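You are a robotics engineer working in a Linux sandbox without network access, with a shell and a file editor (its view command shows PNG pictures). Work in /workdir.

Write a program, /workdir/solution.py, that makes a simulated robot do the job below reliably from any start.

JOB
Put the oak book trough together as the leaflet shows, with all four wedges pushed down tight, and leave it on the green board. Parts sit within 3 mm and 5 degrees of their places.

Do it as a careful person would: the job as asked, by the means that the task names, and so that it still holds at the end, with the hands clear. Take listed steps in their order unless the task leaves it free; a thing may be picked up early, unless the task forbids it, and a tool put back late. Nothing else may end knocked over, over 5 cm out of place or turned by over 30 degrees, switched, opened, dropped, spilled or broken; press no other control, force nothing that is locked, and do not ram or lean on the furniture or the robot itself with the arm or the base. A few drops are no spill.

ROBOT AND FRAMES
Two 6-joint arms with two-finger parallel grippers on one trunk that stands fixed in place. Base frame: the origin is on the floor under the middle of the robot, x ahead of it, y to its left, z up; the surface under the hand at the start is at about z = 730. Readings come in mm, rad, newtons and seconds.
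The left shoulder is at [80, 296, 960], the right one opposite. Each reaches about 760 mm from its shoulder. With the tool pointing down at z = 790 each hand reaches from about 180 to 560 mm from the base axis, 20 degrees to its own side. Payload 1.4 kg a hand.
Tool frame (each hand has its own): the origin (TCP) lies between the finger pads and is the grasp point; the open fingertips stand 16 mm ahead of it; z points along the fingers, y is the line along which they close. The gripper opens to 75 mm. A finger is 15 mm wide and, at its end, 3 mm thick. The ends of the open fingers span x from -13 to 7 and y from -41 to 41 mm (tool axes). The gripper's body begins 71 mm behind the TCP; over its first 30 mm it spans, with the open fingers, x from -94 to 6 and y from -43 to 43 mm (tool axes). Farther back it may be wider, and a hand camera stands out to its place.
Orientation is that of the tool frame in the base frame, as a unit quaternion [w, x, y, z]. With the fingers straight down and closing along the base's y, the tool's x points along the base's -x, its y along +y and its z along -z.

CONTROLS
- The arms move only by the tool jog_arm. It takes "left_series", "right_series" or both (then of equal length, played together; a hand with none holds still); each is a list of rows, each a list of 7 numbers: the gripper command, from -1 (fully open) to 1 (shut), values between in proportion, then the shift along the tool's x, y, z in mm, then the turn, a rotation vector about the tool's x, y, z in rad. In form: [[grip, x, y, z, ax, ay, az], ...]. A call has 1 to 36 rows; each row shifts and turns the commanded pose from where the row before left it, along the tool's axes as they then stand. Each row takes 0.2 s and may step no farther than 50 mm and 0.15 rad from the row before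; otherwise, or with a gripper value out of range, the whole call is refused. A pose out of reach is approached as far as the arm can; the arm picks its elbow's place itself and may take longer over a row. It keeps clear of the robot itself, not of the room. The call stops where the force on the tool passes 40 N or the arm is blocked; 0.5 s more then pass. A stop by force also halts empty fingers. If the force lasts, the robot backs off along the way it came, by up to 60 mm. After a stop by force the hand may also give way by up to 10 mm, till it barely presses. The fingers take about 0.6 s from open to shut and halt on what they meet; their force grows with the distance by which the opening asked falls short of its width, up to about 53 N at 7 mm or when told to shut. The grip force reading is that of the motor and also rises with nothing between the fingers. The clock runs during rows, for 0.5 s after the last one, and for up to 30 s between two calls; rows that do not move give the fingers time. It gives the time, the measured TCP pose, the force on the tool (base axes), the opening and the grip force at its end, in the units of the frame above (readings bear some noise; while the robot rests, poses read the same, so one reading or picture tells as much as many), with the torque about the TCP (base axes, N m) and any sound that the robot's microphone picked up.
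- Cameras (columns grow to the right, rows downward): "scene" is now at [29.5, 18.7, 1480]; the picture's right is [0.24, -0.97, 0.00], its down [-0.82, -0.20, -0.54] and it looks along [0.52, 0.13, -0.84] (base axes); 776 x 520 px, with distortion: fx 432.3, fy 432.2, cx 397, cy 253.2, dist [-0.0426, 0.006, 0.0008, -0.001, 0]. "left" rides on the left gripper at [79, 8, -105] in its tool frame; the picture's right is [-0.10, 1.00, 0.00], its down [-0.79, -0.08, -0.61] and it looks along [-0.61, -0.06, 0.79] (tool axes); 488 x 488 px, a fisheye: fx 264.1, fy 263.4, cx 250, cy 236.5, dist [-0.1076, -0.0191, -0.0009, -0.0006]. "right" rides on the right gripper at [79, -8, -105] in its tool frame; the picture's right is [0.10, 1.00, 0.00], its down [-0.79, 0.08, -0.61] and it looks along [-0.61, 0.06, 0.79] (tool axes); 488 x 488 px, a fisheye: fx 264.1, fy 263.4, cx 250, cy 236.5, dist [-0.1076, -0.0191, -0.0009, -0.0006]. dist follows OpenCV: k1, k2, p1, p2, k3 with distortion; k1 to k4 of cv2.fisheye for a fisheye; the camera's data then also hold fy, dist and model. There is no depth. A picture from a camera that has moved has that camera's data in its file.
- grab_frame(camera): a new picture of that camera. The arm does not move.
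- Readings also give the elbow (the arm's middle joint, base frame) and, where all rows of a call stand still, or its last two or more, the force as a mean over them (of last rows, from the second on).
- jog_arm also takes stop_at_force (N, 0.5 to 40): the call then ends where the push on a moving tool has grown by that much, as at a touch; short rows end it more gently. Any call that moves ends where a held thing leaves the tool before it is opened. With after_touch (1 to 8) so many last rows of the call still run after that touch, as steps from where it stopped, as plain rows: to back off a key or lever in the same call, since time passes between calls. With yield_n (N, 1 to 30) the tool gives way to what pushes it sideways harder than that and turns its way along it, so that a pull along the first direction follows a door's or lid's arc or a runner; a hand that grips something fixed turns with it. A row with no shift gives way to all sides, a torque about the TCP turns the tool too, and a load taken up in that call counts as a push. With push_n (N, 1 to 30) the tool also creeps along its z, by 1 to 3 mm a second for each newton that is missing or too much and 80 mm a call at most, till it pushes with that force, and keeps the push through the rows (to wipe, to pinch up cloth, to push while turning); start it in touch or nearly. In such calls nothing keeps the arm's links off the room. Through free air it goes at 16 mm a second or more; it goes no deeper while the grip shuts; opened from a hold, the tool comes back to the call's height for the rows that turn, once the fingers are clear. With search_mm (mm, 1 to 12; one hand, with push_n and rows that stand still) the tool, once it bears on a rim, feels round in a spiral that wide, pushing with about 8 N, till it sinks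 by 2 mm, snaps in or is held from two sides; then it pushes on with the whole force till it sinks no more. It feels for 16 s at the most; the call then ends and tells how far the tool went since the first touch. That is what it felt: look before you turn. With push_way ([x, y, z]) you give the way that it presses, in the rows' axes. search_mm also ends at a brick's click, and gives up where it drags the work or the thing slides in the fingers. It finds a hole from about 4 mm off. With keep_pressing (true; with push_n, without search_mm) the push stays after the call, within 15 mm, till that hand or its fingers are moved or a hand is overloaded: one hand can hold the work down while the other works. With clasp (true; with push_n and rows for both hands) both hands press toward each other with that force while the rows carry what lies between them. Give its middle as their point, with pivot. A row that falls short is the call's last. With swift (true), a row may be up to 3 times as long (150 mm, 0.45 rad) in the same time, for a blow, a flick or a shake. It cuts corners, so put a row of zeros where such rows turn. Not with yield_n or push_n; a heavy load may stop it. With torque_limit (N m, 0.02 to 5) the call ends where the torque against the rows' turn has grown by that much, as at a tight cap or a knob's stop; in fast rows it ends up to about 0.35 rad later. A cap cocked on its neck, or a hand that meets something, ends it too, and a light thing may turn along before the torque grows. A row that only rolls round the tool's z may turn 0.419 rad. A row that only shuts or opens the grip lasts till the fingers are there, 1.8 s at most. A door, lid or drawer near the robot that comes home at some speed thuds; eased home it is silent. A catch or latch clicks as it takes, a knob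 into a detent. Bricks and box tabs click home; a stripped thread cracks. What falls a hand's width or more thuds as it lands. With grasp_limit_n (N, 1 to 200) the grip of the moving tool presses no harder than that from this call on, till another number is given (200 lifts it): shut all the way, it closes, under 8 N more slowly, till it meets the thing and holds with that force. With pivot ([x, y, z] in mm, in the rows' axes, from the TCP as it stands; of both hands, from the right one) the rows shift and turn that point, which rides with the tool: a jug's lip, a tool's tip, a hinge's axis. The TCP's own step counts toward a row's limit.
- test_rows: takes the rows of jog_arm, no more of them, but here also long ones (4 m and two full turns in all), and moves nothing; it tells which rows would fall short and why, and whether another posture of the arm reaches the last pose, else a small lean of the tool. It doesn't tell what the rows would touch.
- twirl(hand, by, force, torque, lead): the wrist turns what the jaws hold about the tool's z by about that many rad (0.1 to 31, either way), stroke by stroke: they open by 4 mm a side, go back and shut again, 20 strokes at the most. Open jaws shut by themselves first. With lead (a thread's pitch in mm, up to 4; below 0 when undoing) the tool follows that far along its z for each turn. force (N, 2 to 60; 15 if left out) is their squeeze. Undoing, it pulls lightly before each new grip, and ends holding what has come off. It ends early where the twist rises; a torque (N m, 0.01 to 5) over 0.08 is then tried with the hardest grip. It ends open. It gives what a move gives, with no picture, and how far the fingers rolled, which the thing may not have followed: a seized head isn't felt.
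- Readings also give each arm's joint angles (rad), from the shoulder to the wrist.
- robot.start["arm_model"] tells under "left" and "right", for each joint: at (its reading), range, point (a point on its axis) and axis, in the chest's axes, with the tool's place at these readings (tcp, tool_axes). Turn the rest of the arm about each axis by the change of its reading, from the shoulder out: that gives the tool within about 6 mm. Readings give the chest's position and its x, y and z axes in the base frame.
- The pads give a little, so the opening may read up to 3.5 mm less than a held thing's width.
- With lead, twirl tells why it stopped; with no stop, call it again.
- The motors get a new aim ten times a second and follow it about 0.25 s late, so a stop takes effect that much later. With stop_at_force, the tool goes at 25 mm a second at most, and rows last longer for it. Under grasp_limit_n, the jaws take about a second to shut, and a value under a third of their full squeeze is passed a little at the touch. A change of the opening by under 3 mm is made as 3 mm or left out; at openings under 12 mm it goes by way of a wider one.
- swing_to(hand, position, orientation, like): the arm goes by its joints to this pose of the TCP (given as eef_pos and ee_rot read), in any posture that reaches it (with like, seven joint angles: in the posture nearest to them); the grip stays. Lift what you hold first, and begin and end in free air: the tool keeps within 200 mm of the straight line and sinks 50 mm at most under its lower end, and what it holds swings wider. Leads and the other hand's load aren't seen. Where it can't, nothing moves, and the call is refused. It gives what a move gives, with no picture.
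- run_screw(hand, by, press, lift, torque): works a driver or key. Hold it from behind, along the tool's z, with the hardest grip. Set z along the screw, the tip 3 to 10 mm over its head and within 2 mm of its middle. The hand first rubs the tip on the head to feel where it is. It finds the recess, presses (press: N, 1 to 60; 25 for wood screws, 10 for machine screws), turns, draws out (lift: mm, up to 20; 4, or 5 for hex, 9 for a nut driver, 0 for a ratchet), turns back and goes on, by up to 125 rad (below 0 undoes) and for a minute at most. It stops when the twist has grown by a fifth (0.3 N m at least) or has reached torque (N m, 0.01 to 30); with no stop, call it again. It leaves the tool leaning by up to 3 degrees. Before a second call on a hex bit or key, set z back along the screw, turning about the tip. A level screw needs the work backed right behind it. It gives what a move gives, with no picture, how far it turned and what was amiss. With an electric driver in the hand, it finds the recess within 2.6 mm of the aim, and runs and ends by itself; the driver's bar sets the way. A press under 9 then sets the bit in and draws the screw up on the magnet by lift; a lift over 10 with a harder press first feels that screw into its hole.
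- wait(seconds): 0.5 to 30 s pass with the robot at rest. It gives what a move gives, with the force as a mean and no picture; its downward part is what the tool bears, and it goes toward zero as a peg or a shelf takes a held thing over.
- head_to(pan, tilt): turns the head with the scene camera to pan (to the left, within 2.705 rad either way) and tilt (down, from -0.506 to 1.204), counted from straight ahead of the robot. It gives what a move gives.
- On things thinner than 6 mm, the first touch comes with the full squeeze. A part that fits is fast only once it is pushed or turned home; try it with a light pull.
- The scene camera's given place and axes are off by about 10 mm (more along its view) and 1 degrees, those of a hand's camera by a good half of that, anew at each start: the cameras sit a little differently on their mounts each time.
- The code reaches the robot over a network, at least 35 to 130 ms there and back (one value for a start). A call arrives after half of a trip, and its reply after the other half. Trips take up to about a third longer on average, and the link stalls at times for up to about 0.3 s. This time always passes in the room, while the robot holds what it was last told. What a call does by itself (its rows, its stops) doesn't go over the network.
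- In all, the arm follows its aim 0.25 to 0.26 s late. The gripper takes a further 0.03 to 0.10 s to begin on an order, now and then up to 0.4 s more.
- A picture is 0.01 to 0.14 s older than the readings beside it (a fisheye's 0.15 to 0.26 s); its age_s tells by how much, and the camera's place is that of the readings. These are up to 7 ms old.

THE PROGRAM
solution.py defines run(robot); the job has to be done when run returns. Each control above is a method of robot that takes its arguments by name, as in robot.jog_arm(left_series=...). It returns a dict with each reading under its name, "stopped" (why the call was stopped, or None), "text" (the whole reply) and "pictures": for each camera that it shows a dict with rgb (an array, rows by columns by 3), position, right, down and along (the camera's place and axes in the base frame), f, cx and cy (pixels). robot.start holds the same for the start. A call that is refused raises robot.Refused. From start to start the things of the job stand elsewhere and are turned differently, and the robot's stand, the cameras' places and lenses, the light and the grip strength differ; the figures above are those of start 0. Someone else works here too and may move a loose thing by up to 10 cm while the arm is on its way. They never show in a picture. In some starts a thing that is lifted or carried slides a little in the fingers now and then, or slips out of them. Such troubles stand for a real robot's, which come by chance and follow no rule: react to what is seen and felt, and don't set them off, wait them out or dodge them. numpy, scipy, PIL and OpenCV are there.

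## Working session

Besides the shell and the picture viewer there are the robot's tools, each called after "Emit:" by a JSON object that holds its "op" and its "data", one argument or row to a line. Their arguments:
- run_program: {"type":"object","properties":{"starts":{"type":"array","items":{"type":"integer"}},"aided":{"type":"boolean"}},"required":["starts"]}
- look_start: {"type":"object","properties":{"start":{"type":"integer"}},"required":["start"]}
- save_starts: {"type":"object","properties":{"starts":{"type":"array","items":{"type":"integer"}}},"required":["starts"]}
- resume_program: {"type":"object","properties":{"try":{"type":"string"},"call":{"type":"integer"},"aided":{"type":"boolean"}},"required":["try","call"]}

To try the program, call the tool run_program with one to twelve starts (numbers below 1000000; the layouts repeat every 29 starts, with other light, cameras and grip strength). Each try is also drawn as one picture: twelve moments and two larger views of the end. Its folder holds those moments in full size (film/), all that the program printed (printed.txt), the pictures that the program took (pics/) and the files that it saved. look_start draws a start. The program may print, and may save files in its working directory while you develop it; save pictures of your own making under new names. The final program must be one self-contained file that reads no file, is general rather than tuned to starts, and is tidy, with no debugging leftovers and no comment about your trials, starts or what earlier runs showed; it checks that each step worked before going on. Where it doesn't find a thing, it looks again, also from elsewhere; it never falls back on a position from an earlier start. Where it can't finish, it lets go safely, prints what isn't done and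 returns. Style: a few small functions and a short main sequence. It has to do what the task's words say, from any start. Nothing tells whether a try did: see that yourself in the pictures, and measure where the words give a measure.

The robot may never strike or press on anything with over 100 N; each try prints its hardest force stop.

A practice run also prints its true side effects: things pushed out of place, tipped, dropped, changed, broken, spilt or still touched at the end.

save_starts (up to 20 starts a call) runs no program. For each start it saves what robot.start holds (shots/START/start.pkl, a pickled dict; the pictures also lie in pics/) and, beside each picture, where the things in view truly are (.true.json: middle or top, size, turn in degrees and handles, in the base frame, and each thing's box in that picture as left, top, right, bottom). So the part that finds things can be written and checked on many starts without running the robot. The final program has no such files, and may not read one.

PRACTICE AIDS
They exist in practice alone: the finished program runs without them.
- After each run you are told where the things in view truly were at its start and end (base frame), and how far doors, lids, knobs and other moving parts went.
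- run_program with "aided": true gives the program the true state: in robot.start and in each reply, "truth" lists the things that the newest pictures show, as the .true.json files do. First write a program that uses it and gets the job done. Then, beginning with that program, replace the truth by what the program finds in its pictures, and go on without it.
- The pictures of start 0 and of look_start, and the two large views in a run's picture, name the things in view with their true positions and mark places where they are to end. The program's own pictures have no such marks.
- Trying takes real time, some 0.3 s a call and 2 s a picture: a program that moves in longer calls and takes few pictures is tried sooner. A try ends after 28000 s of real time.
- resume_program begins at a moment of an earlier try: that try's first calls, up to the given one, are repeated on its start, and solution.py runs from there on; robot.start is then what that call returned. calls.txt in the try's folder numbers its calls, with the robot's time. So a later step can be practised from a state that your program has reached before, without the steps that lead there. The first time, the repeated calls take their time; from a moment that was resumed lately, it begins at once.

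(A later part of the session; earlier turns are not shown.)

```bash
cd /workdir; cat src/i_join.py src/j_wedge.py src/z_main.py
```

```text
# ---------------------------------------------------------------- tenons into mortises

# How far off a nose may be as it is led in, and at first (mm, degrees).
TENON_AIM, WEDGE_AIM, ROUGH_AIM = np.array([(0.9, 1.1, 0.9, 1.8, 1.2, 1.8), (0.6, 1.2, 0.8, 2.2, 1.8, 1.8), (3, 3, 3, 1.3, 1.3, 1.3)])
# Where a nose is aimed in one attempt after the other: across the board's length and square to that (mm).
ASIDES = np.array([(0, 0), (0, 0), (-1.4, 0), (0, 1.6), (1.4, 0), (0, -1.6)])


def feed(bench, hands, target, nose, aside, slide=None):
    """Tries to lead the nose of the first hand's load into its hole while the second holds against it; gives whether it is in.

    `target(depth)` is the load's pose that many mm in. A miss along `slide` has to be taken out by force."""
    hand, part = hands[0], hands[0].load
    axis, within, eyes = (-Z, WEDGE_AIM, hands) if part in bench.wedges else (Y, TENON_AIM, (*hands, bench.head))
    off, strain, waiting = pose(aside[0] * X + aside[1] * np.cross(X, axis)), 0, within + np.r_[2 * np.abs(axis), 0, 0, 0]

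    def aim(depth, within, tries):
        hand.settle(carry_to(hand, target(depth) @ off), within, apply(part.T, nose), part.T[:3, :3], tries)

    def miss_at(depth, off):
        bench.look(*eyes)
        check_hold(hand)
        miss = misfit(part, target(depth) @ off, nose)
        if norm(miss[:3]) > 45:
            raise Trouble(f"the hole for the {part.name} is not where it was")
        return miss
    for k in range(6):
        miss = miss_at(-3, off)
        if (np.abs(miss) < waiting).all():
            break
        if norm(miss[:3]) > 12:
            hand.glide(carry_to(hand, target(-8)), 4)
        if slide is None:
            aim(-3, ROUGH_AIM, 3)
        elif k:
            strain -= 0.25 * np.clip(miss[:3] @ slide, -3, 3)
            brace(hands, apply(part.T, nose), strain * part.T[:3, :3] @ slide)
            glide({h: h.T for h in hands}, 12)
        aim(-3, 0.8 * waiting, 6)
    lead = hand.lead.copy()  # what is learnt in contact does not hold in free air
    aim(3.5, within, 5)
    hand.lead = lead
    for newtons in (2, 3.5, 5):
        push(hands, apply(part.T, nose), newtons * part.T[:3, :3] @ axis, 2.2 if part in bench.wedges else 1.5)
        miss = miss_at(0, np.eye(4))[:3]
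        depth, beside = miss @ axis, np.abs(miss - axis * (miss @ axis))
        if not 0 < depth < 3.5 or (beside > 2.5 * within[:3]).any():
            break
    let_up(hands)
    if depth > 3.5 and norm(beside) < 9:
        return True
    aim(-6, ROUGH_AIM, 3)
    return False


def tipped(T, degrees):
    """An end at pose T, tipped about the outer edge of its feet."""
    return T @ shift(y=END_HALF) @ spin(X, degrees) @ shift(y=-END_HALF)


def bring_together(bench, part):
    """With the part in the right hand and the left end in the left, takes both to where they can be joined and wedged."""
    (left, right), end = bench.hands, bench.ends[0]
    work = [p for p in bench.parts if p in end.family()]

    def held(T):
        return tipped(T, -3.5) if part.name == "end" else resting(bench, end, T)

    def approach(T):
        way = [(0, 0), (0, 18 + ENTRY), (0, 40 + ENTRY)] + [(50, 40 + ENTRY), (100, 40 + ENTRY)] * (part.name == "rail")
        return [carry_to(right, held(T) @ seat_of(part.name) @ shift(-x, -y)) for x, y in way]

    def ratings(T):
        yield 1 if on_board(bench, apply(T @ seat_of(part.name), part.shape.corners)) else -1
        if part.name == "end":
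            for hand, kind in itertools.product(bench.hands, MORTISE):
                yield from ease(bench, hand, wedge_poses(T @ seat_of(kind), kind, hand.sign)[hand is left:], 22, work + [part])
        else:
            yield from (max(r, 0.6) for r in ease(bench, left, wedge_poses(T @ spin(X, 6) @ seat_of(part.name), part.name, 1), 22, work + [part]))
        yield from ease(bench, right, approach(T), skip=work)
        yield from ease(bench, left, [carry_to(left, held(T))], skip=[part])
    site, rating = choose(spots(bench, end, (0, -10, 10, -20)), ratings)
    if rating < 0:
        raise Trouble(f"there is no room to put the {part.name} on")
    make_way(bench, right, carry_to(left, held(site)))
    stand(bench, left, held(site))
    travel(bench, right, approach(flat(end.T))[1])


def start_bar(bench, bar):
    """Starts the shelf's or the rail's tenon in the left end. At the touch, the shoulder's play lets it stray to the back."""
    def target(depth):
        return bench.ends[0].T @ seat_of(bar.name) @ shift(y=depth - ENTRY)
    if not any(feed(bench, bench.hands[::-1], target, (0, TIP, 0), aside - (0.7, 0)) for aside in ASIDES):
        raise Trouble(f"the {bar.name} does not enter")


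def level(bench):
    """The left hand tips the left end till the bars' free tips stand a little higher than in the finished trough."""
    left, end = bench.left, bench.ends[0]
    for _ in range(5):
        bench.look(*bench.hands, bench.head)
        low = min(apply(bar.T, (0, -TIP, 0))[2] - BOARD_Z - MORTISE[bar.name][1] for bar in bench.bars)
        if 3 < low < 16:
            return
        tilt = np.degrees(end.T[2, 1] + (low - 9) / 283)
        left.settle(carry_to(left, tipped(flat(end.T), tilt)), (2.5, 2.5, 2.5, 0.5, 0.5, 0.5), end.at, tries=4)


def start_end(bench, end):
    """Starts the right end on both tenons: held aslant, it takes up the one that hangs lower first."""
    host, asides = bench.ends[0], {bar: itertools.cycle(1.4 * ASIDES) for bar in bench.bars}

    def slanted(depth):
        lead = -10 if len(out) == 2 else np.clip(8 - depth, 0, 13)
        mouth = pose(apply(bar.T, (0, depth - TIP, 0)), host.T[:3, :3])
        return mouth @ pose(turn=np.cross(way, Y) * lead / (way @ way)) @ shift(-x, -END_HALF, -z)
    level(bench)
    for _ in range(9):
        out = [bar for bar in bench.bars if sunk(bar, end, -1) < 3]
        if not out:
            return
        bar = min(out, key=lambda b: misfit(b, host.T @ seat_of(b.name), (0, -TIP, 0))[2])
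        (x, z), way = MORTISE[bar.name], seat_of(bench.bars[bar is bench.shelf].name)[:3, 3] - seat_of(bar.name)[:3, 3]
        feed(bench, bench.hands[::-1], slanted, (x, END_HALF, z), next(asides[bar]), None if len(out) == 2 else way / norm(way))
    raise Trouble("the right end does not take up both tenons")


def shortfall(bench, part):
    """How far a bar or the right end is from its shoulders."""
    if part in bench.bars:
        return ENTRY - sunk(part, bench.ends[0], 1)
    return ENTRY - min(sunk(bar, part, -1) for bar in bench.bars)


def press_home(bench, part):
    """Both hands slide the part up to its shoulders, pressing against each other as hard as it takes."""
    (left, right), end = bench.hands, bench.ends[0]
    site, tilt = flat(end.T), np.degrees(end.T[2, 1])
    x, z = MORTISE.get(part.name, (12, 72))
    newtons, short, right.standing = 1.5, shortfall(bench, part), False
    for _ in range(14):
        wanted = max(short - 12, -3)
        T = tipped(site, tilt * max(wanted, 0) / ENTRY) if part.name == "end" else resting(bench, end, site)
        brace((right, left), apply(end.T, (x, -END_HALF, z)), newtons * T[:3, 1])
        glide({left: carry_to(left, T), right: carry_to(right, T @ seat_of(part.name) @ shift(y=-wanted))}, 4)
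        bench.look(left, right)
        check_hold(right)
        before, short = short, shortfall(bench, part)
        if short < 0.8 or (short < 3 and before - short < 0.4 and newtons > 4.5):
            break
        newtons = np.clip(newtons + np.clip((short - wanted) / 4, -1, 2), 1, 12)
    right.standing = part.name == "end"
    let_up(bench.hands)
    bench.look(left, right)


def join(bench, part):
    """Puts the shelf, the rail or the right end onto what the left hand holds by the left end."""
    (left, right), end = bench.hands, bench.ends[0]
    fetch(bench, right, part)
    if part not in bench.joints and right.standing:
        lift(bench, right, 8 if part.name == "end" else 25)
    fetch(bench, left, end)
    if part not in bench.joints:
        bring_together(bench, part)
        try:
            (start_bar if part in bench.bars else start_end)(bench, part)
        except Trouble:
            let_up(bench.hands)
            right.glide(carry_to(right, part.T @ shift(y=-30)), 5)
            raise
        bench.joints[part] = bench.seats(part)[0]
    press_home(bench, part)
    release(bench, right)
    if part.name == "end":
        bench.tight.clear()
        release(bench, left)


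# ---------------------------------------------------------------- wedges

LOW_GRASP = shift(0, -7, 42.5) @ tool(-90, -45)
HEAD_GRASP = {side: shift(0, 11 * side, 66) @ tool(-90 * side, 45) for side in (1, -1)}


def wedge_poses(T, kind, side):
    """The tool poses that it takes to wedge a bar that lies at pose T."""
    tight = T @ slot_of(kind, side) @ HEAD_GRASP[side]
    return [T @ slot_of(kind, side, -30) @ shift(y=25 * side) @ HEAD_GRASP[side], tight, tight @ shift(z=-65)]


def move_block(bench, T):
    fetch(bench, bench.right, bench.block)
    put_down(bench, bench.right, T)


def draw_wedge(bench):
    """The right hand draws the nearest wedge from the block; it first turns the block its way where it has to."""
    right, block = bench.right, bench.block
    wedges = sorted((w for w in bench.wedges if bench.host(w) is block), key=lambda w: w.at[0])
    holds = [LOW_GRASP if side > 0 else HEAD_GRASP[side] for side in (1, -1) for bar in bench.bars if not bench.wedge_in(bar, side)]

    def ratings(T):
        for wedge, grasp in zip(wedges, holds):
            P = T @ inv(block.T) @ wedge.T @ grasp
            yield from ease(bench, right, [P, P @ shift(z=-65), shift(z=40) @ P], 22, block.family())
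    if min(ratings(block.T)) < 0.5:
        fetch(bench, right, block)
        if bench.block_home is None:
            bench.block_home = flat(block.T)
        place, _ = choose(spots(bench, block, (-8, -16, -24, -35, 0)),
                          lambda T: itertools.chain(ratings(T), ease(bench, right, [carry_to(right, T) @ shift(z=-back) for back in (0, 33)], 68)))
        move_block(bench, place)
    take(bench, right, wedges[0], holds[0])
    del bench.joints[wedges[0]]
    lift(bench, right, 40)


def lay_by(bench, bar):
    """The left hand lays the work down where it can get at the bar's left slot."""
    left, end = bench.left, bench.ends[0]

    def ratings(T):
        return ease(bench, left, wedge_poses(T @ inv(end.T) @ bar.T, bar.name, 1), 22, end.lineage()[-1].family())
    if left.load is end or min(ratings(end.T)) < 0.2:
        fetch(bench, left, end)
        place, _ = choose(spots(bench, end, (0, 10, 20)), lambda T: itertools.chain(
            (1.5 * r for r in ratings(resting(bench, end, T))), ease(bench, left, [carry_to(left, resting(bench, end, T))])))
        put_down(bench, left, place)


def hand_over(bench, giver, taker):
    """The taker gets the wedge by its head, from whichever side the giver leaves free."""
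    wedge, grasp = giver.load, HEAD_GRASP[taker.sign]
    holds = [spin(Z, turn) @ inv(wedge.T) @ giver.T for turn in (0, 180)]
    places = [(bench.board.T @ shift(x, y, z) @ spin(Z, yaw), hold) for yaw in (0, 20, -20, 50, -50, 90, -90) for z in (70, 110, 160)
              for hold in holds if hold[:3, 2] @ grasp[:3, 2] < 0.4
              for x in (-40, 0, -80, 40, -130) for y in (-100, -60, -140, -20, -180, 20, 60, -220)]

    def ratings(option):
        T, hold = option
        yield from ease(bench, giver, [T @ hold, T @ hold @ shift(z=-45)])
        yield from ease(bench, taker, [T @ grasp, T @ grasp @ shift(z=-65)], 22, [wedge])
    (place, hold), _ = choose(places, ratings)
    wedge.place(giver.T @ inv(hold))
    make_way(bench, taker, place @ hold)
    travel(bench, giver, place @ hold)
    bench.look(giver)
    check_hold(giver)
    take(bench, taker, wedge, grasp)
    taker.standing = False
    release(bench, giver)


def supply_wedge(bench, hand, bar):
    """Gets a wedge into the hand, held by its head: one that is already loose, else one from the block."""
    giver = hand.other
    if hand.load in bench.wedges and off_by(hand, hand.load.T @ HEAD_GRASP[hand.sign]) > 15:
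        set_aside(bench, hand)
    loose = [w for w in bench.wedges if w not in bench.joints]
    if not loose:
        draw_wedge(bench)
    elif not any(h.load in loose for h in bench.hands):
        fetch(bench, giver, loose[0])
        lift(bench, giver, 40)
    if hand.load not in bench.wedges:
        if hand is bench.left:
            lay_by(bench, bar)
        hand_over(bench, giver, hand)


def in_slot(bench, bar, side, depth):
    """The pose of a wedge that is so far down the bar's slot on that side."""
    return bar.T @ slot_of(bar.name, side, depth, ENTRY - sunk(bar, bench.ends[side < 0], side))


def start_wedge(bench, hand, bar):
    """Starts the wedge that the hand holds into the bar's slot on its side."""
    side, target = hand.sign, functools.partial(in_slot, bench, bar, hand.sign)
    make_way(bench, hand.other, carry_to(hand, target(-20)))
    travel(bench, hand, carry_to(hand, target(-30) @ shift(y=25 * side)))
    hand.firm = False
    bench.look(hand)
    check_hold(hand)
    hand.firm = True  # against the dark slot the wedge shows badly, so this last free view of it has to do
    hand.glide(carry_to(hand, target(-10) @ shift(y=4 * side)), 6)
    if not any(feed(bench, [hand], target, (0, 0, 0), aside * (0.8, side)) for aside in ASIDES):
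        hand.glide(carry_to(hand, target(-25)), 5)
        raise Trouble("the wedge does not enter")
    bench.joints[hand.load] = bar, slot_of(bar.name, side)


def drive(bench, hand, bar):
    """Leads the held wedge down the outer side of its slot, then pushes it tight, a little toward the trough so as not to tip that."""
    wedge, side, hand.firm = hand.load, hand.sign, True
    for k, newtons in enumerate((9, 14, 18, 14, 18)):
        axes = flat(bar.T)[:3, :3]
        if bench.height(wedge) > 8:
            if k:
                hand.glide(shift(z=4) @ hand.T)
            brace([hand], wedge.at, axes @ (0, 0.8 * side, -1.5))
            depths = np.arange(TIGHT, TIGHT - bench.height(wedge), -3)[::-1]
            hand.follow([hand.joints(carry_to(hand, in_slot(bench, bar, side, depth)))[0] for depth in depths])
            let_up([hand])
        push([hand], apply(wedge.T, (0, 0, 58)), newtons * axes @ (0, -0.14 * side, -1))
        bench.look(hand)
        check_hold(hand)
        if k and bench.height(wedge) < 1:
            break
    if bench.height(wedge) > 3:
        raise Trouble("the wedge does not go down")


def fasten(bench, hand, bar):
    """Wedges the bar tight on the hand's side."""
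    wedge = bench.wedge_in(bar, hand.sign)
    if wedge:
        if hand.load:
            set_aside(bench, hand)
        take(bench, hand, wedge, HEAD_GRASP[hand.sign])
    else:
        supply_wedge(bench, hand, bar)
        start_wedge(bench, hand, bar)
    drive(bench, hand, bar)
    bench.tight.append(hand.load)
    release(bench, hand)


# ---------------------------------------------------------------- the job


def open_steps(bench):
    """What is still to do, in the leaflet's order: words, function and arguments."""
    (left, right), (shelf, rail), right_end = bench.hands, bench.bars, bench.ends[1]
    order = [(shelf, None), (shelf, left), (rail, None), (rail, left), (right_end, None), (shelf, right), (rail, right)]
    if right_end in bench.joints:  # the left wedges work loose while the bars hang on them, so they get a second push
        order.sort(key=lambda step: step[1] is left)
    for part, hand in order:
        wedged = bench.wedge_in(part, 1) if part in bench.bars else any(bench.wedge_in(bar, -1) for bar in bench.bars)
        if hand and bench.wedge_in(part, hand.sign) not in bench.tight:
            yield f"wedging the {part.name} on the {hand.side}", fasten, hand, part
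        elif not hand and (part not in bench.joints or (shortfall(bench, part) > 4 and not wedged)):
            yield f"putting the {part.name} on", join, part
    home = bench.block_home
    if home is not None and (norm(bench.block.at - home[:3, 3]) > 25 or abs(heading(inv(home) @ bench.block.T)) > 18):
        yield "putting the wedge block back", move_block, home


def get_clear(bench, hand, keep):
    """Takes a hand away from the work. It keeps what it holds only if told to, and only in free air."""
    let_up(bench.hands)
    if hand.load and hand.opening < hand.width - 4.5:
        hand.load = None
        bench.relink()
    if hand.load in bench.joints:
        release(bench, hand)
    elif hand.load and (hand.standing or not keep):
        set_aside(bench, hand)
    elif not hand.load and clearance(bench, hand, hand.T) < 25:
        hand.set_opening(hand.opening + 14)
        hand.glide(hand.T @ shift(z=-40))
    park(bench, hand)


def recover(bench, lost, afresh):
    """Clears the view and finds again what is not where it was thought to be."""
    for hand in sorted(bench.hands, key=lambda h: bool(h.load)):
        get_clear(bench, hand, not afresh and hand.load not in lost)
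    find_again(bench, lost)


def assemble(bench):
    """Does the open steps one after the other, and takes stock after any trouble."""
    tries, lost, troubled = collections.Counter(), [], False
    while steps := list(open_steps(bench)):
        words, step, *arguments = steps[0]
        tries[words] += 1
        if tries[words] > 6:
            raise Trouble(f"{words} fails again and again")
        try:
            if troubled:
                recover(bench, lost, tries[words] > 3)
                lost, troubled = [], False
                tries[words] -= 1
            else:
                step(bench, *arguments)
        except Trouble as trouble:
            print(f"While {words}: {trouble}")
            lost, troubled = lost + [trouble.part] * bool(trouble.part), True


def run(robot):
    bench = Bench(robot)
    try:
        survey(bench)
        assemble(bench)
    except (Trouble, robot.Refused) as trouble:
        print("Stopped:", trouble)
    for hand in (bench.right, bench.left):
        try:
            get_clear(bench, hand, keep=False)
        except (Trouble, robot.Refused):
            hand.set_opening(75)
    print("Not done: " + "; ".join(words) if (words := [s[0] for s in open_steps(bench)]) else "The trough is together and wedged.")
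```

```bash
cd /workdir; cat dev/inject.py dev/hooks.py /tmp/t34.py /tmp/cap.py /tmp/ed1.py dev/build.py dev/dryall.sh; ls runs | tail -20; nproc
```

```text
# ======== DEV: injected mishaps. PLAN: {'move':[names], 'drop':[(kind, side, nth, fraction)], 'stop': checkpoint}
import os, re
def _seed(robot):
    m=re.search(r'start(\d+)',os.getcwd()); log('cwd',os.getcwd())
    return int(m.group(1)) if m else None
PLAN={'move':[],'drop':[],'stop':99}; _rng=[None]; _seen=collections.Counter()
_cn=come_near
def come_near(b,h,p,g):
    root=p.lineage()[-1]; key=root.name+(h.side if root.name=='end' else '')
    if key in PLAN['move'] and root in b.parts:
        PLAN['move'].remove(key); T0=root.T
        for _ in range(200):
            a=_rng[0].uniform(0,6.3); d=_rng[0].uniform(50,100)*np.array([np.cos(a),np.sin(a),0])
            root.place(moved(T0,np.r_[d,0,0,_rng[0].uniform(-.15,.15)]))
            if min(ease(b,h,[p.T@g@shift(z=-k) for k in(0,65)],opening_for(p,g),root.family()))>0.3: break
        log('INJECT move',key,d)
    _cn(b,h,p,g)
_fo=Hand.follow
def _f(self,path):
    if self.load and sys._getframe(1).f_code.co_name=='travel' and sys._getframe(2).f_code.co_name not in('stand','park','make_way'):
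        k=(self.load.name,self.side); _seen[k]+=1
        for d in PLAN['drop']:
            if d[:2]==k and d[2]==_seen[k]:
                n=int(d[3]*(len(path)-1)); g=self.grip
                if n>24: play({self:self.aims(path)[:n-24]}); rows=self.rows(self.aims(path[n-24:])[:28])
                else: rows=self.rows(self.aims(path)[:n+4])
                for r in rows[-4:]: r[0]=float(1-(self.width+14)/37.5)
                send({self:rows[:36]}); log('INJECT drop',k,show(self.load.T)); self.set_opening(0); self.relax()
                raise Trouble('the arm was stopped: the held thing left the tool')
    _fo(self,path)
Hand.follow=_f
_ck=checkpoint
def checkpoint(b,name):
    _ck(b,name)
    if len(b.tight)>=PLAN['stop']: raise _Cap()
_run2=run
def run(robot):
    n=_seed(robot); h=int(abs(sum(robot.start['left_eef_pos'])+7*sum(robot.start['right_eef_pos']))*10)
    _rng[0]=np.random.default_rng(h); PLAN.update(plan(n if n is not None else h,_rng[0])); log('PLAN',n,h,PLAN)
    _run2(robot)


# ======== DEV HOOKS
import sys, pickle, time as _time, base64 as _b64
_count=[0]; CAP=[1150,4]
class _Cap(Exception): pass
_look=Bench.look; _view=Bench.view; _views=[]
def _v(self,camera):
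    r=self.robot.grab_frame(camera=camera.name); v=View(r["pictures"][camera.name],camera); _views.append(v)
    tr=r.get('truth') or []
    for t in (tr['things'] if isinstance(tr,dict) else tr):
        k=t['name']; c=np.array(t.get('centre',t.get('top')),float); old=_TR.setdefault(k,[])
        if not any(norm(c-o)<0.6 for o in old[-12:]):
            old.append(c); print(_count[0],_now(self),k,c,t.get('size'),t.get('yaw'),file=_TL,flush=True)
    if camera.name=='scene' and sys._getframe(1).f_code.co_name not in('look','<listcomp>'): pickle.dump((encode(self,([],{})),[('scene',{**v.lens,'rgb':cv2.imencode('.png',v.lens['rgb'])[1]})]),open('s%03d.pkl'%_count[0],'wb'))
    return v
_TR={}; _TL=open('truth.txt','w')
Bench.view=_v
_LOG=open('log.txt','w')
def log(*a): print(*a,file=_LOG,flush=True)
def _dump(self,tag=''):
    for v in _views:
        im=overlay(v,[self.board]+self.parts,self.blockers(),2)
        if v.fisheye: im=im[::-1,::-1]
        cv2.imwrite('v%03d_%s.jpg'%(_count[0],v.camera.name),im[:,:,::-1],[1,85])
    _views.clear(); _count[0]+=1
def _now(b): return max(h.reply['time_s'] for h in b.hands)
def _l(self,*hands,**k):
    if _now(self)>CAP[0]: log('CAP'); raise _Cap()
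    b={h:h.T for h in (*self.hands,self.head)}; state=encode(self,(hands,k)); t=_time.process_time(); s=_look(self,*hands,**k)
    pickle.dump((state,[(v.camera.name,{**v.lens,'rgb':cv2.imencode('.png',v.lens['rgb'])[1]}) for v in _views]),open('k%03d.pkl'%_count[0],'wb'))
    log('  look',_count[0],'t=%.0f'%_now(self),'(%.1fs)'%(_time.process_time()-t),'%.2f'%s,*[h.name[0]+str((gap(b[h],h.T)*[1,1,1,57,57,57]).round(1)) for h in hands],' '.join('%s%.2f/%d'%(p.name[0],p.found,p.in_view) for p in self.parts if p.in_view>10))
    _dump(self); return s
Bench.look=_l
def checkpoint(bench,name):
    bench.robot.wait(seconds=0.51)
    pickle.dump(encode(bench),open('cp_%s.pkl'%name,'wb'))
    log('checkpoint',name,'t=',_now(bench))
def restore(robot,blob):
    return decode(pickle.loads(_b64.b64decode(blob)),robot)[0]
_upd=Hand.update; _JL=open('joints.txt','w')
def _u(self,reply):
    _upd(self,reply); s=self.side
    print(s,reply['time_s'],*joints_for(s,self.aim)[0].round(5),*self.q.round(5),*reply[s+'_ft_force'],*reply[s+'_torque'],self.opening,reply[s+'_finger_force'],file=_JL,flush=True)
    if 'text' in reply and any(w in reply['text'] for w in ('sound','click','thud','heard')): log('  SOUND',reply['time_s'],[l for l in reply['text'].split('\n') if any(w in l for w in ('sound','click','thud','heard'))])
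Hand.update=_u
def _wrap(name):
    f=globals()[name]
    def g(*a,**k):
        log(name,*[x.name if isinstance(x,Thing) else x for x in a if isinstance(x,(Thing,int,float,str))]); return f(*a,**k)
    globals()[name]=g
for _n in ('take','lift','release','put_down','join','hand_over','lay_by','set_wedge','recover','park','fasten','draw_wedge','drive','start_wedge','level','start_end','set_aside','find_again','search','supply_wedge','move_block','bring_together','press_home'):
    if _n in globals(): _wrap(_n)
_feed=feed
def feed(b,hs,t,n,aside,slide=None):
    log('feed',hs[0].load.name,aside,n,'' if slide is None else 'second'); r=_feed(b,hs,t,n,aside,slide); log('  FED',hs[0].load.name,r); return r
_brace=brace
def brace(hs,p,f): log('    brace',f); _brace(hs,p,f)
_push=push
def push(hs,p,f,sway=0):
    h=hs[0]; a=apply(inv(h.T),p); b=apply(inv(hs[-1].T),p); _push(hs,p,f,sway); R=h.load.T[:3,:3].T
    log('    push %.1f'%norm(f),'moved',R@(apply(h.T,a)-p),R@(apply(hs[-1].T,b)-p) if len(hs)>1 else '')
_choose=choose
def choose(o,r):
    t=_time.process_time(); x=_choose(o,r)
    if sys._getframe(2).f_code.co_name=='ratings' or (sys._getframe(1).f_code.co_name=='travel' and x[1]>0.9): return x
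    log('  choose',sys._getframe(1).f_code.co_name,show(x[0]) if isinstance(x[0],np.ndarray) and x[0].shape==(4,4) else '','%.2f (%.1fs)'%(x[1],_time.process_time()-t)); return x
_misfit=misfit
def misfit(*a):
    m=_misfit(*a)
    if sys._getframe(1).f_code.co_name=='miss_at': log('    misfit',sys._getframe(1).f_locals['depth'],m)
    return m
def _state(b):
    o=[]
    for bar in b.bars:
        if bar in b.joints:
            o.append('%s L%.1f %s'%(bar.name[0],ENTRY-sunk(bar,b.ends[0],1),misfit(bar,b.ends[0].T@seat_of(bar.name),(0,-TIP,0))[[0,2]].round(1)))
            if b.ends[1] in b.joints or b.right.load is b.ends[1]: o.append('R%.1f'%(ENTRY-sunk(bar,b.ends[1],-1)))
    o+=['w%s%+d %.1f'%(bar.name[0],s,b.height(w)) for bar in b.bars for s in(1,-1) if (w:=b.wedge_in(bar,s))]
    return 'tilt %.1f '%np.degrees(b.ends[0].T[2,1])+' '.join(o)
_l0=Bench.look
def _l2(self,*e):
    s=_l0(self,*e)
    if self.shelf in self.joints and sys._getframe(1).f_code.co_name in('press_home','drive','release','level','start_wedge','come_near','miss_at'): log('      ',_state(self))
    return s
Bench.look=_l2
_gauge=gauge
def gauge(b,w):
    _gauge(b,w); log('    gauge %.1f'%b.height(w),'%.2f/%d'%(w.found,w.in_view))
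_search=search
def search(b,v,p):
    r=_search(b,v,p); log('    found',r,'%.2f'%p.found,show(p.T)); return r
_print=print; _tr=[0]
def print(*a,**k):
    _print(*a,**k)
    if not k:
        log('PRINT',*a)
        if str(a[0]).startswith('While'):
            _tr[0]+=1
            if _tr[0]>CAP[1]: raise _Cap()
def _cp(name):
    f=globals()[name]
    def g(b,*a):
        f(b,*a); _cp.n+=1; checkpoint(b,str(_cp.n))
    globals()[name]=g
_cp.n=0; _cp('join'); _cp('fasten')
_run=run
def run(robot):
    try: _run(robot)
    except _Cap: _print('cap')
_settle=Hand.settle
def _st(self,T,within,point=None,axes=np.eye(3),tries=8):
    t=self.reply['time_s']; tip=apply(inv(self.T),self.at if point is None else point); _settle(self,T,within,point,axes,tries)
    if sys._getframe(1).f_code.co_name=='aim':
        m=lever(apply(T,tip)-T[:3,3])@gap(T,self.T)
        log('    aim',sys._getframe(1).f_locals['depth'],'%.1f'%within[0],'%.0fs'%(self.reply['time_s']-t),np.r_[axes.T@m[:3],np.degrees(axes.T@m[3:])].round(1))
Hand.settle=_st
# ======== DEV: injected mishaps. PLAN: {'move':[names], 'drop':[(kind, side, nth, fraction)], 'stop': checkpoint}
import os, re
def _seed(robot):
    m=re.search(r'start(\d+)',os.getcwd()); log('cwd',os.getcwd())
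    return int(m.group(1)) if m else None
PLAN={'move':[],'drop':[],'stop':99}; _rng=[None]; _seen=collections.Counter()
_cn=come_near
def come_near(b,h,p,g):
    root=p.lineage()[-1]; key=root.name+(h.side if root.name=='end' else '')
    if key in PLAN['move'] and root in b.parts:
        PLAN['move'].remove(key); T0=root.T
        for _ in range(200):
            a=_rng[0].uniform(0,6.3); d=_rng[0].uniform(50,100)*np.array([np.cos(a),np.sin(a),0])
            root.place(moved(T0,np.r_[d,0,0,_rng[0].uniform(-.15,.15)]))
            if min(ease(b,h,[p.T@g@shift(z=-k) for k in(0,65)],opening_for(p,g),root.family()))>0.3: break
        log('INJECT move',key,d)
    _cn(b,h,p,g)
_fo=Hand.follow
def _f(self,path):
    if self.load and sys._getframe(1).f_code.co_name=='travel' and sys._getframe(2).f_code.co_name not in('stand','park','make_way'):
        k=(self.load.name,self.side); _seen[k]+=1
        for d in PLAN['drop']:
            if d[:2]==k and d[2]==_seen[k]:
                n=int(d[3]*(len(path)-1)); g=self.grip
                if n>24: play({self:self.aims(path)[:n-24]}); rows=self.rows(self.aims(path[n-24:])[:28])
                else: rows=self.rows(self.aims(path)[:n+4])
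                for r in rows[-4:]: r[0]=float(1-(self.width+14)/37.5)
                send({self:rows[:36]}); log('INJECT drop',k,show(self.load.T)); self.set_opening(0); self.relax()
                raise Trouble('the arm was stopped: the held thing left the tool')
    _fo(self,path)
Hand.follow=_f
_ck=checkpoint
def checkpoint(b,name):
    _ck(b,name)
    if len(b.tight)>=PLAN['stop']: raise _Cap()
_run2=run
def run(robot):
    n=_seed(robot); h=int(abs(sum(robot.start['left_eef_pos'])+7*sum(robot.start['right_eef_pos']))*10)
    _rng[0]=np.random.default_rng(h); PLAN.update(plan(n if n is not None else h,_rng[0])); log('PLAN',n,h,PLAN)
    _run2(robot)
CAP[:]=[750,6]
def plan(n,r):
    drops=[[('wedge','right',1,r.uniform(0.3,1))],[('wedge','left',1,r.uniform(0,0.7))],[('wedge','right',1,r.uniform(0,0.3))],[('wedge','left',1,r.uniform(0.7,1))]]
    return {'move':[['shelf'],['endleft'],['block']][n%3],'drop':drops[n//3%4],'stop':1}
CAP[:]=[1200,4]
import re
def sub(f, a, b, n=1):
    s=open('/workdir/src/'+f).read()
    assert s.count(a)>=1, (f, a)
    assert n==0 or s.count(a)==n, (f, a, s.count(a))
    open('/workdir/src/'+f,'w').write(s.replace(a,b))
def cut(f, start, end, new):
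    s=open('/workdir/src/'+f).read()
    i=s.index(start); j=s.index(end,i) if end else len(s)
    open('/workdir/src/'+f,'w').write(s[:i]+new+s[j:])
import sys,glob,base64
# build.py [test.py [checkpoint.pkl]] ; no args: the clean final program
src=''.join(open(f).read() for f in sorted(glob.glob('/workdir/src/[a-z]_*.py')))
if len(sys.argv)>1:
    src+='\n'+open('/workdir/dev/dbg.py').read()+open('/workdir/dev/hooks.py').read()
    if len(sys.argv)>2: src+='\nBLOB=%r\n'%base64.b64encode(open(sys.argv[2],'rb').read())
    src+=open(sys.argv[1]).read()
open('/workdir/solution.py','w').write(src); compile(src,'solution.py','exec')
cd /workdir
python3 dev/dry.py 0 1 2 3 4 5 6 7 8 9 10 11 12 13 14 > /tmp/d1.txt 2>&1 &  python3 dev/dry.py 15 16 17 18 19 20 21 22 23 24 25 26 27 28 > /tmp/d2.txt 2>&1; wait; cat /tmp/d1.txt /tmp/d2.txt
033_start75
033_start76
033_start78
033_start80
033_start81
033_start84
034_start85
034_start86
034_start87
034_start88
034_start89
034_start90
034_start91
034_start92
034_start93
034_start94
034_start95
034_start96
035_start87
036_start87
2
```

```bash
cd /workdir; cat dev/dry.py dev/lib.py dev/res.py
```

```text
# ideal-robot dry run: checks the planning for reach and collisions
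exec(open('/workdir/dev/lib.py').read())
exec(compile(open('/workdir/src/z_main.py').read(),'z_main','exec'))
B=pickle.load(open('/workdir/dev/boards.pkl','rb'))
V=len(sys.argv)==2
_print=print
def print(*a,**k):
    if a[0] in('Stopped:',) or str(a[0]).startswith(('While','Not done')): S['w'].append(' '.join(map(str,a)).upper())
    elif not str(a[0]).startswith('The trough'): _print(*a,**k)
class Dry:
    Refused=KeyError
    def __init__(s,k): s.start=pickle.load(open('/workdir/shots/%d/start.pkl'%k,'rb'))
S={}
def setq(h,q):
    h.q=np.array(q); h.place(h.pose_at(h.q))
    for s,f in h.fingers.items(): f.place(h.T@shift(y=s*h.opening/2))
def ctx():
    f=sys._getframe(2); n=[]
    while f:
        if f.f_code.co_name not in('glide','follow','<module>','run','<lambda>','settle','dry','assemble','fasten','supply_wedge'): n.append(f.f_code.co_name)
        f=f.f_back
    return '/'.join(n[::-1])
def reach(h,path): return min(min(joints_for(h.side,links(h.side,q)[-1])[1],(q-LOW).min(),(HIGH-q).min()) for q in path)
def follow(h,path):
    b=S['b']; c=ctx(); S['t']+=0.2*len(path)+0.9
    m=reach(h,path)
    skip=[]
    contact=not c.endswith('travel')
    if contact and h.load: skip=list(h.load.family())
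    g=min(clearance(b,h,h.pose_at(q),skip=skip,alone=contact and 'hand_over' in c) for q in path)
    if V: print('  %-50s %s n=%d reach %.2f gap %.1f'%(c,h.side[0],len(path),m,g),show(h.pose_at(path[-1]))[:3].round())
    if m<0.055: S['w'].append('%s %s reach %.2f'%(c,h.side[0],m))
    if g<(0.5 if c.endswith(('drive','release','take')) else 2.5 if contact else 4) and not (c.endswith('release') and len(path)==1) and not c.endswith('draw_wedge/take'): S['w'].append('%s %s gap %.1f'%(c,h.side[0],g))
    setq(h,path[-1])
    if 'event' in S: S['event'](b,h,c)
Hand.follow=follow
def play(aims):
  for h,path in aims.items():
    S['t']+=0.2*len(path)+0.7; m=reach(h,path)
    g=min((TRUNK.distance(c)-r).min() for c,r in (h.balls(links(h.side,q)[-1],h.opening) for q in path))
    if m<0.02 or g<3: S['w'].append('push %s reach %.2f trunk %.0f'%(h.side[0],m,g))
def glide(goals,step):
    for h,T in goals.items(): follow(h,[h.joints(P)[0] for P in between(h.T,T,step)])
_push=push
def push(hs,p,f,sway=0):
    _push(hs,p,f,sway)
    if sway: h=hs[0]; setq(h,h.joints(pose(4*f/norm(f))@h.T)[0])
def settle(h,T,*a,**k): S['t']+=2; follow(h,[h.joints(T)[0]])
Hand.settle=settle
def setop(h,mm):
    f=sys._getframe(1); S['t']+=1.2
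    h.opening=max(mm,width_at(f.f_locals['part'],f.f_locals['grasp'])-1) if f.f_code.co_name=='take' else min(mm,75); setq(h,h.q)
Hand.set_opening=setop
def look(b,*hands):
    b.relink(); S['t']+=0.7; S['p']+=len(hands); b.views=[None]
    for p in b.parts: p.found,p.in_view=1,50
    if b.ends[1] in b.joints and not b.left.load and not b.right.load:
        e=b.ends[0]; mo=flat(e.T)@inv(e.T); root=e.lineage()[-1]; root.place(mo@root.T); b.ends[1].place(e.T@seat_of('end'))
    return 1
Bench.look=look
def gauge(b,w): pass
def find_again(b,lost): rejoin(b)
def survey(b):
    S['b']=b; T=B[S['k']]; b.board.place(T)
    for p,P in zip(b.parts,(shift(35,0,9),shift(-105,0,22),shift(30,245),shift(30,-245),shift(0,-335))): p.place(T@P)
    for h in b.hands: setq(h,h.joints(shift(290,440*h.sign,1000)@tool(-45*h.sign,25))[0])
    if 'tweak' in S: S['tweak'](b)
_choose=choose
def choose(o,r):
    x=_choose(o,r); c=sys._getframe(1).f_code.co_name
    if sys._getframe(2).f_code.co_name=='ratings': return x
    if V: print('   choose',c,'%.2f'%x[1],show(inv(S['b'].board.T)@(x[0][0] if c=='hand_over' else x[0])).round() if c not in('best_grasp','travel','make_way','come_near') else (S['b'].left.pose_at(x[0])[2,3] if 0 else ''))
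    if x[1]<0.5 and c!='best_grasp': S['w'].append('choose %s %.2f'%(c,x[1]))
    return x
_take=take
def take(b,h,p,g):
    if p.name=='rail': S['pitch']=round(np.degrees(np.arccos(-(p.T@g)[2,2])))
    _take(b,h,p,g)
def dry(k):
    S.update(k=k,t=0,p=0,w=[]); t=time.time()
    run(Dry(k))
    _print(k,B[k][:2,3].round(),'t=%d pics=%d cpu=%d rail %s'%(S['t'],S['p'],time.time()-t,S.get('pitch')),'; '.join(dict.fromkeys(S['w'])),flush=True)
if __name__=='__main__':
    for k in (map(int,sys.argv[1:]) if sys.argv[1:] else range(29)): dry(k)
import glob, pickle, sys, json, time
sys.path.insert(0,'/workdir/dev')
from mont import mont
for _f in sorted(glob.glob('/workdir/src/[a-y]_*.py'))+['/workdir/dev/dbg.py','/workdir/dev/calib.py']:
    exec(compile(open(_f).read(),_f,'exec'))
def truth_things(tr):
    out=[]
    for t in tr:
        k={'green board':'board','trough shelf':'shelf','trough rail':'rail','trough end':'end','dark wedge':'wedge','wedge block':'block'}.get(t['name'])
        if k:
            c=np.array(t.get('centre',t.get('top')),float); c[2]={'board':740,'shelf':749,'rail':762,'end':740,'wedge':745,'block':740}[k]
            out.append(Thing(k,pose(c,[0,0,np.radians(t['yaw']+90)]),SHAPES[k]))
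    return out
class FakeRobot:
    def __init__(s,pics): s.pics={n:{**p,'rgb':cv2.imdecode(p['rgb'],1)} for n,p in pics}
    def grab_frame(s,camera): return {'pictures':s.pics}
def load_look(path):
    state,pics=pickle.load(open(path,'rb')); r=FakeRobot(pics)
    b,(hands,k)=decode(state,r); return b,hands,k
def draw(b,hands,out='/tmp/a.png',scale=2,crop=None):
    ims=[overlay(b.view(getattr(h,'camera',h)),[b.board]+b.parts,b.blockers(),scale)[::-1,::-1] for h in hands]
    if crop: ims=[im[crop[1]*scale:crop[3]*scale,crop[0]*scale:crop[2]*scale] for im in ims]
    mont([np.ascontiguousarray(i) for i in ims],out,2)
import sys,pickle,subprocess
# res.py RUN LOOKNO|cpname test.py : builds a solution that resumes; prints the call number
run,what,test=sys.argv[1:4]; import glob,re
d=glob.glob('/workdir/runs/'+(run if '_' in run else '%03d_*'%int(run)))[0]
log=open(d+'/log.txt').read()
if what.isdigit():
    state=pickle.load(open(d+'/k%03d.pkl'%int(what),'rb'))[0]
else: state=pickle.load(open(d+'/cp_%s.pkl'%what,'rb'))
pickle.dump(state,open('/tmp/state.pkl','wb'))
t=max(o['reply']['time_s'] for n,o in state[0] if n=='Hand')
calls=[l.split() for l in open(d+'/calls.txt')]
c=[x for x in calls if abs(float(x[1])-t)<0.051 and x[3]!='grab_frame']
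subprocess.run(['python3','/workdir/dev/build.py',test,'/tmp/state.pkl'])
print(d.split('/')[-1],'call',c)
```

```bash
cd /workdir; grep -l "left the tool" runs/0[0-3]*/log.txt | tr '\n' ' '; echo; grep -h "PRINT" runs/03[0-3]*/log.txt | sort | uniq -c | sort -rn | head -30; ls runs/033_start73 | grep -v '^[kv][0-9]' | head -30; cat /tmp/mv.py; cat dev/dbg.py
```

```text
runs/030_start42/log.txt runs/030_start43/log.txt runs/030_start47/log.txt runs/030_start51/log.txt runs/033_start84/log.txt runs/034_start85/log.txt runs/034_start86/log.txt runs/034_start88/log.txt runs/034_start89/log.txt runs/034_start90/log.txt runs/034_start91/log.txt runs/034_start92/log.txt runs/034_start93/log.txt runs/034_start94/log.txt runs/034_start96/log.txt 
     11 PRINT The trough is together and wedged.
      5 PRINT While wedging the shelf on the left: the right hand cannot get at the wedge
      5 PRINT While putting the shelf on: the end has slid in the left hand
      5 PRINT While putting the rail on: the end has slid in the left hand
      4 PRINT While putting the shelf on: the shelf does not enter
      4 PRINT While putting the end on: the end has slid in the right hand
      3 PRINT While wedging the shelf on the left: the wedge has moved
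      3 PRINT Stopped: wedging the shelf on the left fails again and again
      2 PRINT While wedging the shelf on the left: the wedge is not where it was
      2 PRINT While putting the shelf on: the shelf is not where it was
      2 PRINT While putting the shelf on: the right hand cannot get at the shelf
      2 PRINT While putting the rail on: the rail does not enter
      2 PRINT While putting the rail on: the left hand was stopped: stopped in row 36 (left hand): the arm was blocked; the commanded pose is now the measured one
      2 PRINT Stopped: putting the end on fails again and again
      2 PRINT Not done: wedging the shelf on the left; putting the rail on; wedging the rail on the left; putting the end on; wedging the shelf on the right; wedging the rail on the right; putting the wedge block back
      2 PRINT Not done: putting the end on; wedging the shelf on the right; wedging the rail on the right; wedging the shelf on the left; wedging the rail on the left; putting the wedge block back
      1 PRINT While wedging the shelf on the left: the right hand was stopped: stopped in row 6 (right hand): the held thing left the tool; the commanded pose is now the measured one
      1 PRINT While wedging the shelf on the left: the right hand was stopped: stopped in row 5 (right hand): the held thing left the tool; the commanded pose is now the measured one
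      1 PRINT While wedging the shelf on the left: the left hand missed the wedge
      1 PRINT While wedging the shelf on the left: the end was not found
      1 PRINT While putting the shelf on: the left hand cannot reach its place
      1 PRINT While putting the shelf on: the end was not found
      1 PRINT While putting the shelf on: the arm was stopped: stopped in row 6 (right hand): the held thing left the tool; the commanded pose is now the measured one
      1 PRINT While putting the rail on: the right hand was stopped: stopped in row 6 (right hand): the held thing left the tool; the commanded pose is now the measured one
      1 PRINT While putting the rail on: the right hand cannot reach its place
      1 PRINT While putting the rail on: the right hand cannot get at the rail
      1 PRINT While putting the rail on: the rail is not where it was
      1 PRINT While putting the rail on: the arm was stopped: out of reach
      1 PRINT While putting the end on: the right hand was stopped: stopped in row 5 (right hand): the held thing left the tool; the commanded pose is now the measured one
      1 PRINT While putting the end on: the right end does not take up both tenons
calls.txt
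cp_1.pkl
cp_2.pkl
cp_3.pkl
cp_4.pkl
cp_5.pkl
cp_6.pkl
cp_7.pkl
film
film.png
joints.txt
log.txt
pics
printed.txt
s000.pkl
s158.pkl
solution.py
truth.txt
import glob,re,numpy as np,sys
for d in sorted(glob.glob('runs/%s_start*'%sys.argv[1])):
    try: T=open(d+'/truth.txt').read().split('\n'); L=open(d+'/log.txt',errors='ignore').read().split('\n')
    except Exception: continue
    # look number at which each kind is closed on
    k=0; takes={}
    for i,l in enumerate(L):
        m=re.match(r'  look (\d+)',l)
        if m: k=int(m.group(1))
        m=re.match(r'take (\w+) hand (\w+)',l)
        if m: takes.setdefault(m.group(2),[]).append(k+2)
    first={}
    for l in T:
        m=re.match(r'(\d+) ([\d.]+) (.*?) \[(.*?)\]',l)
        if not m: continue
        k,name,p=int(m.group(1)),m.group(3),np.array(m.group(4).split(),float)
        kind={'trough shelf':'shelf','trough rail':'rail','trough end':'end','wedge block':'block'}.get(name,name)
        if name=='dark wedge': continue
        if k==0 and float(m.group(2))<25: first.setdefault(name,[]).append(p); continue
        if name not in first: first[name]=[p]; continue
        dist=min(np.linalg.norm(p-o) for o in first[name])
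        lim=takes.get(kind,[9999])[0]
        if kind=='end' and p[1]<-130: lim=takes.get('end',[9999]*5); lim=9999 if not any('take right hand end' in x for x in L) else [int(re.match(r'  look (\d+)',x).group(1)) for x in L[[j for j,x in enumerate(L) if 'take right hand end' in x][0]:] if x.startswith('  look')][1]
        if dist>6 and k<=lim: print(d,k,m.group(2),name,p,'%.0f'%dist,lim)
def overlay(view, things, blockers=(), scale=2, crop=None):
    im=cv2.resize(view.lens['rgb'],None,fx=scale,fy=scale,interpolation=cv2.INTER_CUBIC)
    solid=[(t.T,t.shape) for t in [*things,*blockers]]
    for t in things:
        idx,outl=visible_edges(view,t,solid)
        if not len(idx): continue
        pts,miss,rate,w=match_edges(view,t,idx,outl,2)
        px=(view.project(pts)[0]+.5)*scale-.5
        for p,m,ww,o in zip(px,miss,w,outl):
            col=(255,0,0) if ww<.05 or abs(m)>1.3 else ((0,255,255) if o else (0,0,255))
            cv2.circle(im,(int(round(p[0]*16)),int(round(p[1]*16))),12 if scale<3 else 16,col,-1,cv2.LINE_AA,4)
    if crop is not None: im=im[crop[1]*scale:crop[3]*scale,crop[0]*scale:crop[2]*scale]
    return im
def show(T): return np.r_[T[:3,3],np.degrees(rotvec(T))].round(2)
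np.set_printoptions(precision=2, suppress=True, linewidth=170)
def encode(bench,extra=None):
    objs=[bench]; shapes={**SHAPES,**FINGERS,'palm':PALM}
    def enc(x):
        if x is bench.robot: return ('@r',0)
        if isinstance(x,View): return None
        if isinstance(x,(Thing,Bench)):
            if not any(o is x for o in objs): objs.append(x)
            return ('@o',[i for i,o in enumerate(objs) if o is x][0])
        if isinstance(x,Shape): return ('@s',[k for k,v in shapes.items() if v is x][0])
        if isinstance(x,(list,tuple)): return type(x)(enc(y) for y in x)
        if isinstance(x,dict): return {enc(k):enc(v) for k,v in x.items() if not(isinstance(k,str) and k in('pictures','text','truth'))}
        if isinstance(x,np.ndarray): return x.copy()
        return x
    out=[]; ex=enc(extra)
    while len(out)<len(objs): o=objs[len(out)]; out.append((type(o).__name__,enc(o.__dict__)))
    return out,ex
def decode(state,robot):
    data,ex=state; objs=[object.__new__(globals()[n]) for n,_ in data]; shapes={**SHAPES,**FINGERS,'palm':PALM}
    def dec(x):
        if isinstance(x,tuple) and len(x)==2 and isinstance(x[0],str) and x[0] in('@o','@s','@r'): return objs[x[1]] if x[0]=='@o' else robot if x[0]=='@r' else shapes[x[1]]
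        if isinstance(x,(list,tuple)): return type(x)(dec(y) for y in x)
        if isinstance(x,dict): return {dec(k):dec(v) for k,v in x.items()}
        if isinstance(x,np.ndarray): return x.copy()
        return x
    for o,(_,d) in zip(objs,data): o.__dict__.update(dec(d))
    b=objs[0]
    for h,o in (b.hands,b.hands[::-1]):
        if not hasattr(h,'other'): h.other,h.seen_at,h.burden,h.unbent,h.firm,h.hold=o,h.at,None,None,False,apply(inv(h.T),h.load.at) if h.load else None
    return b,dec(ex)
```

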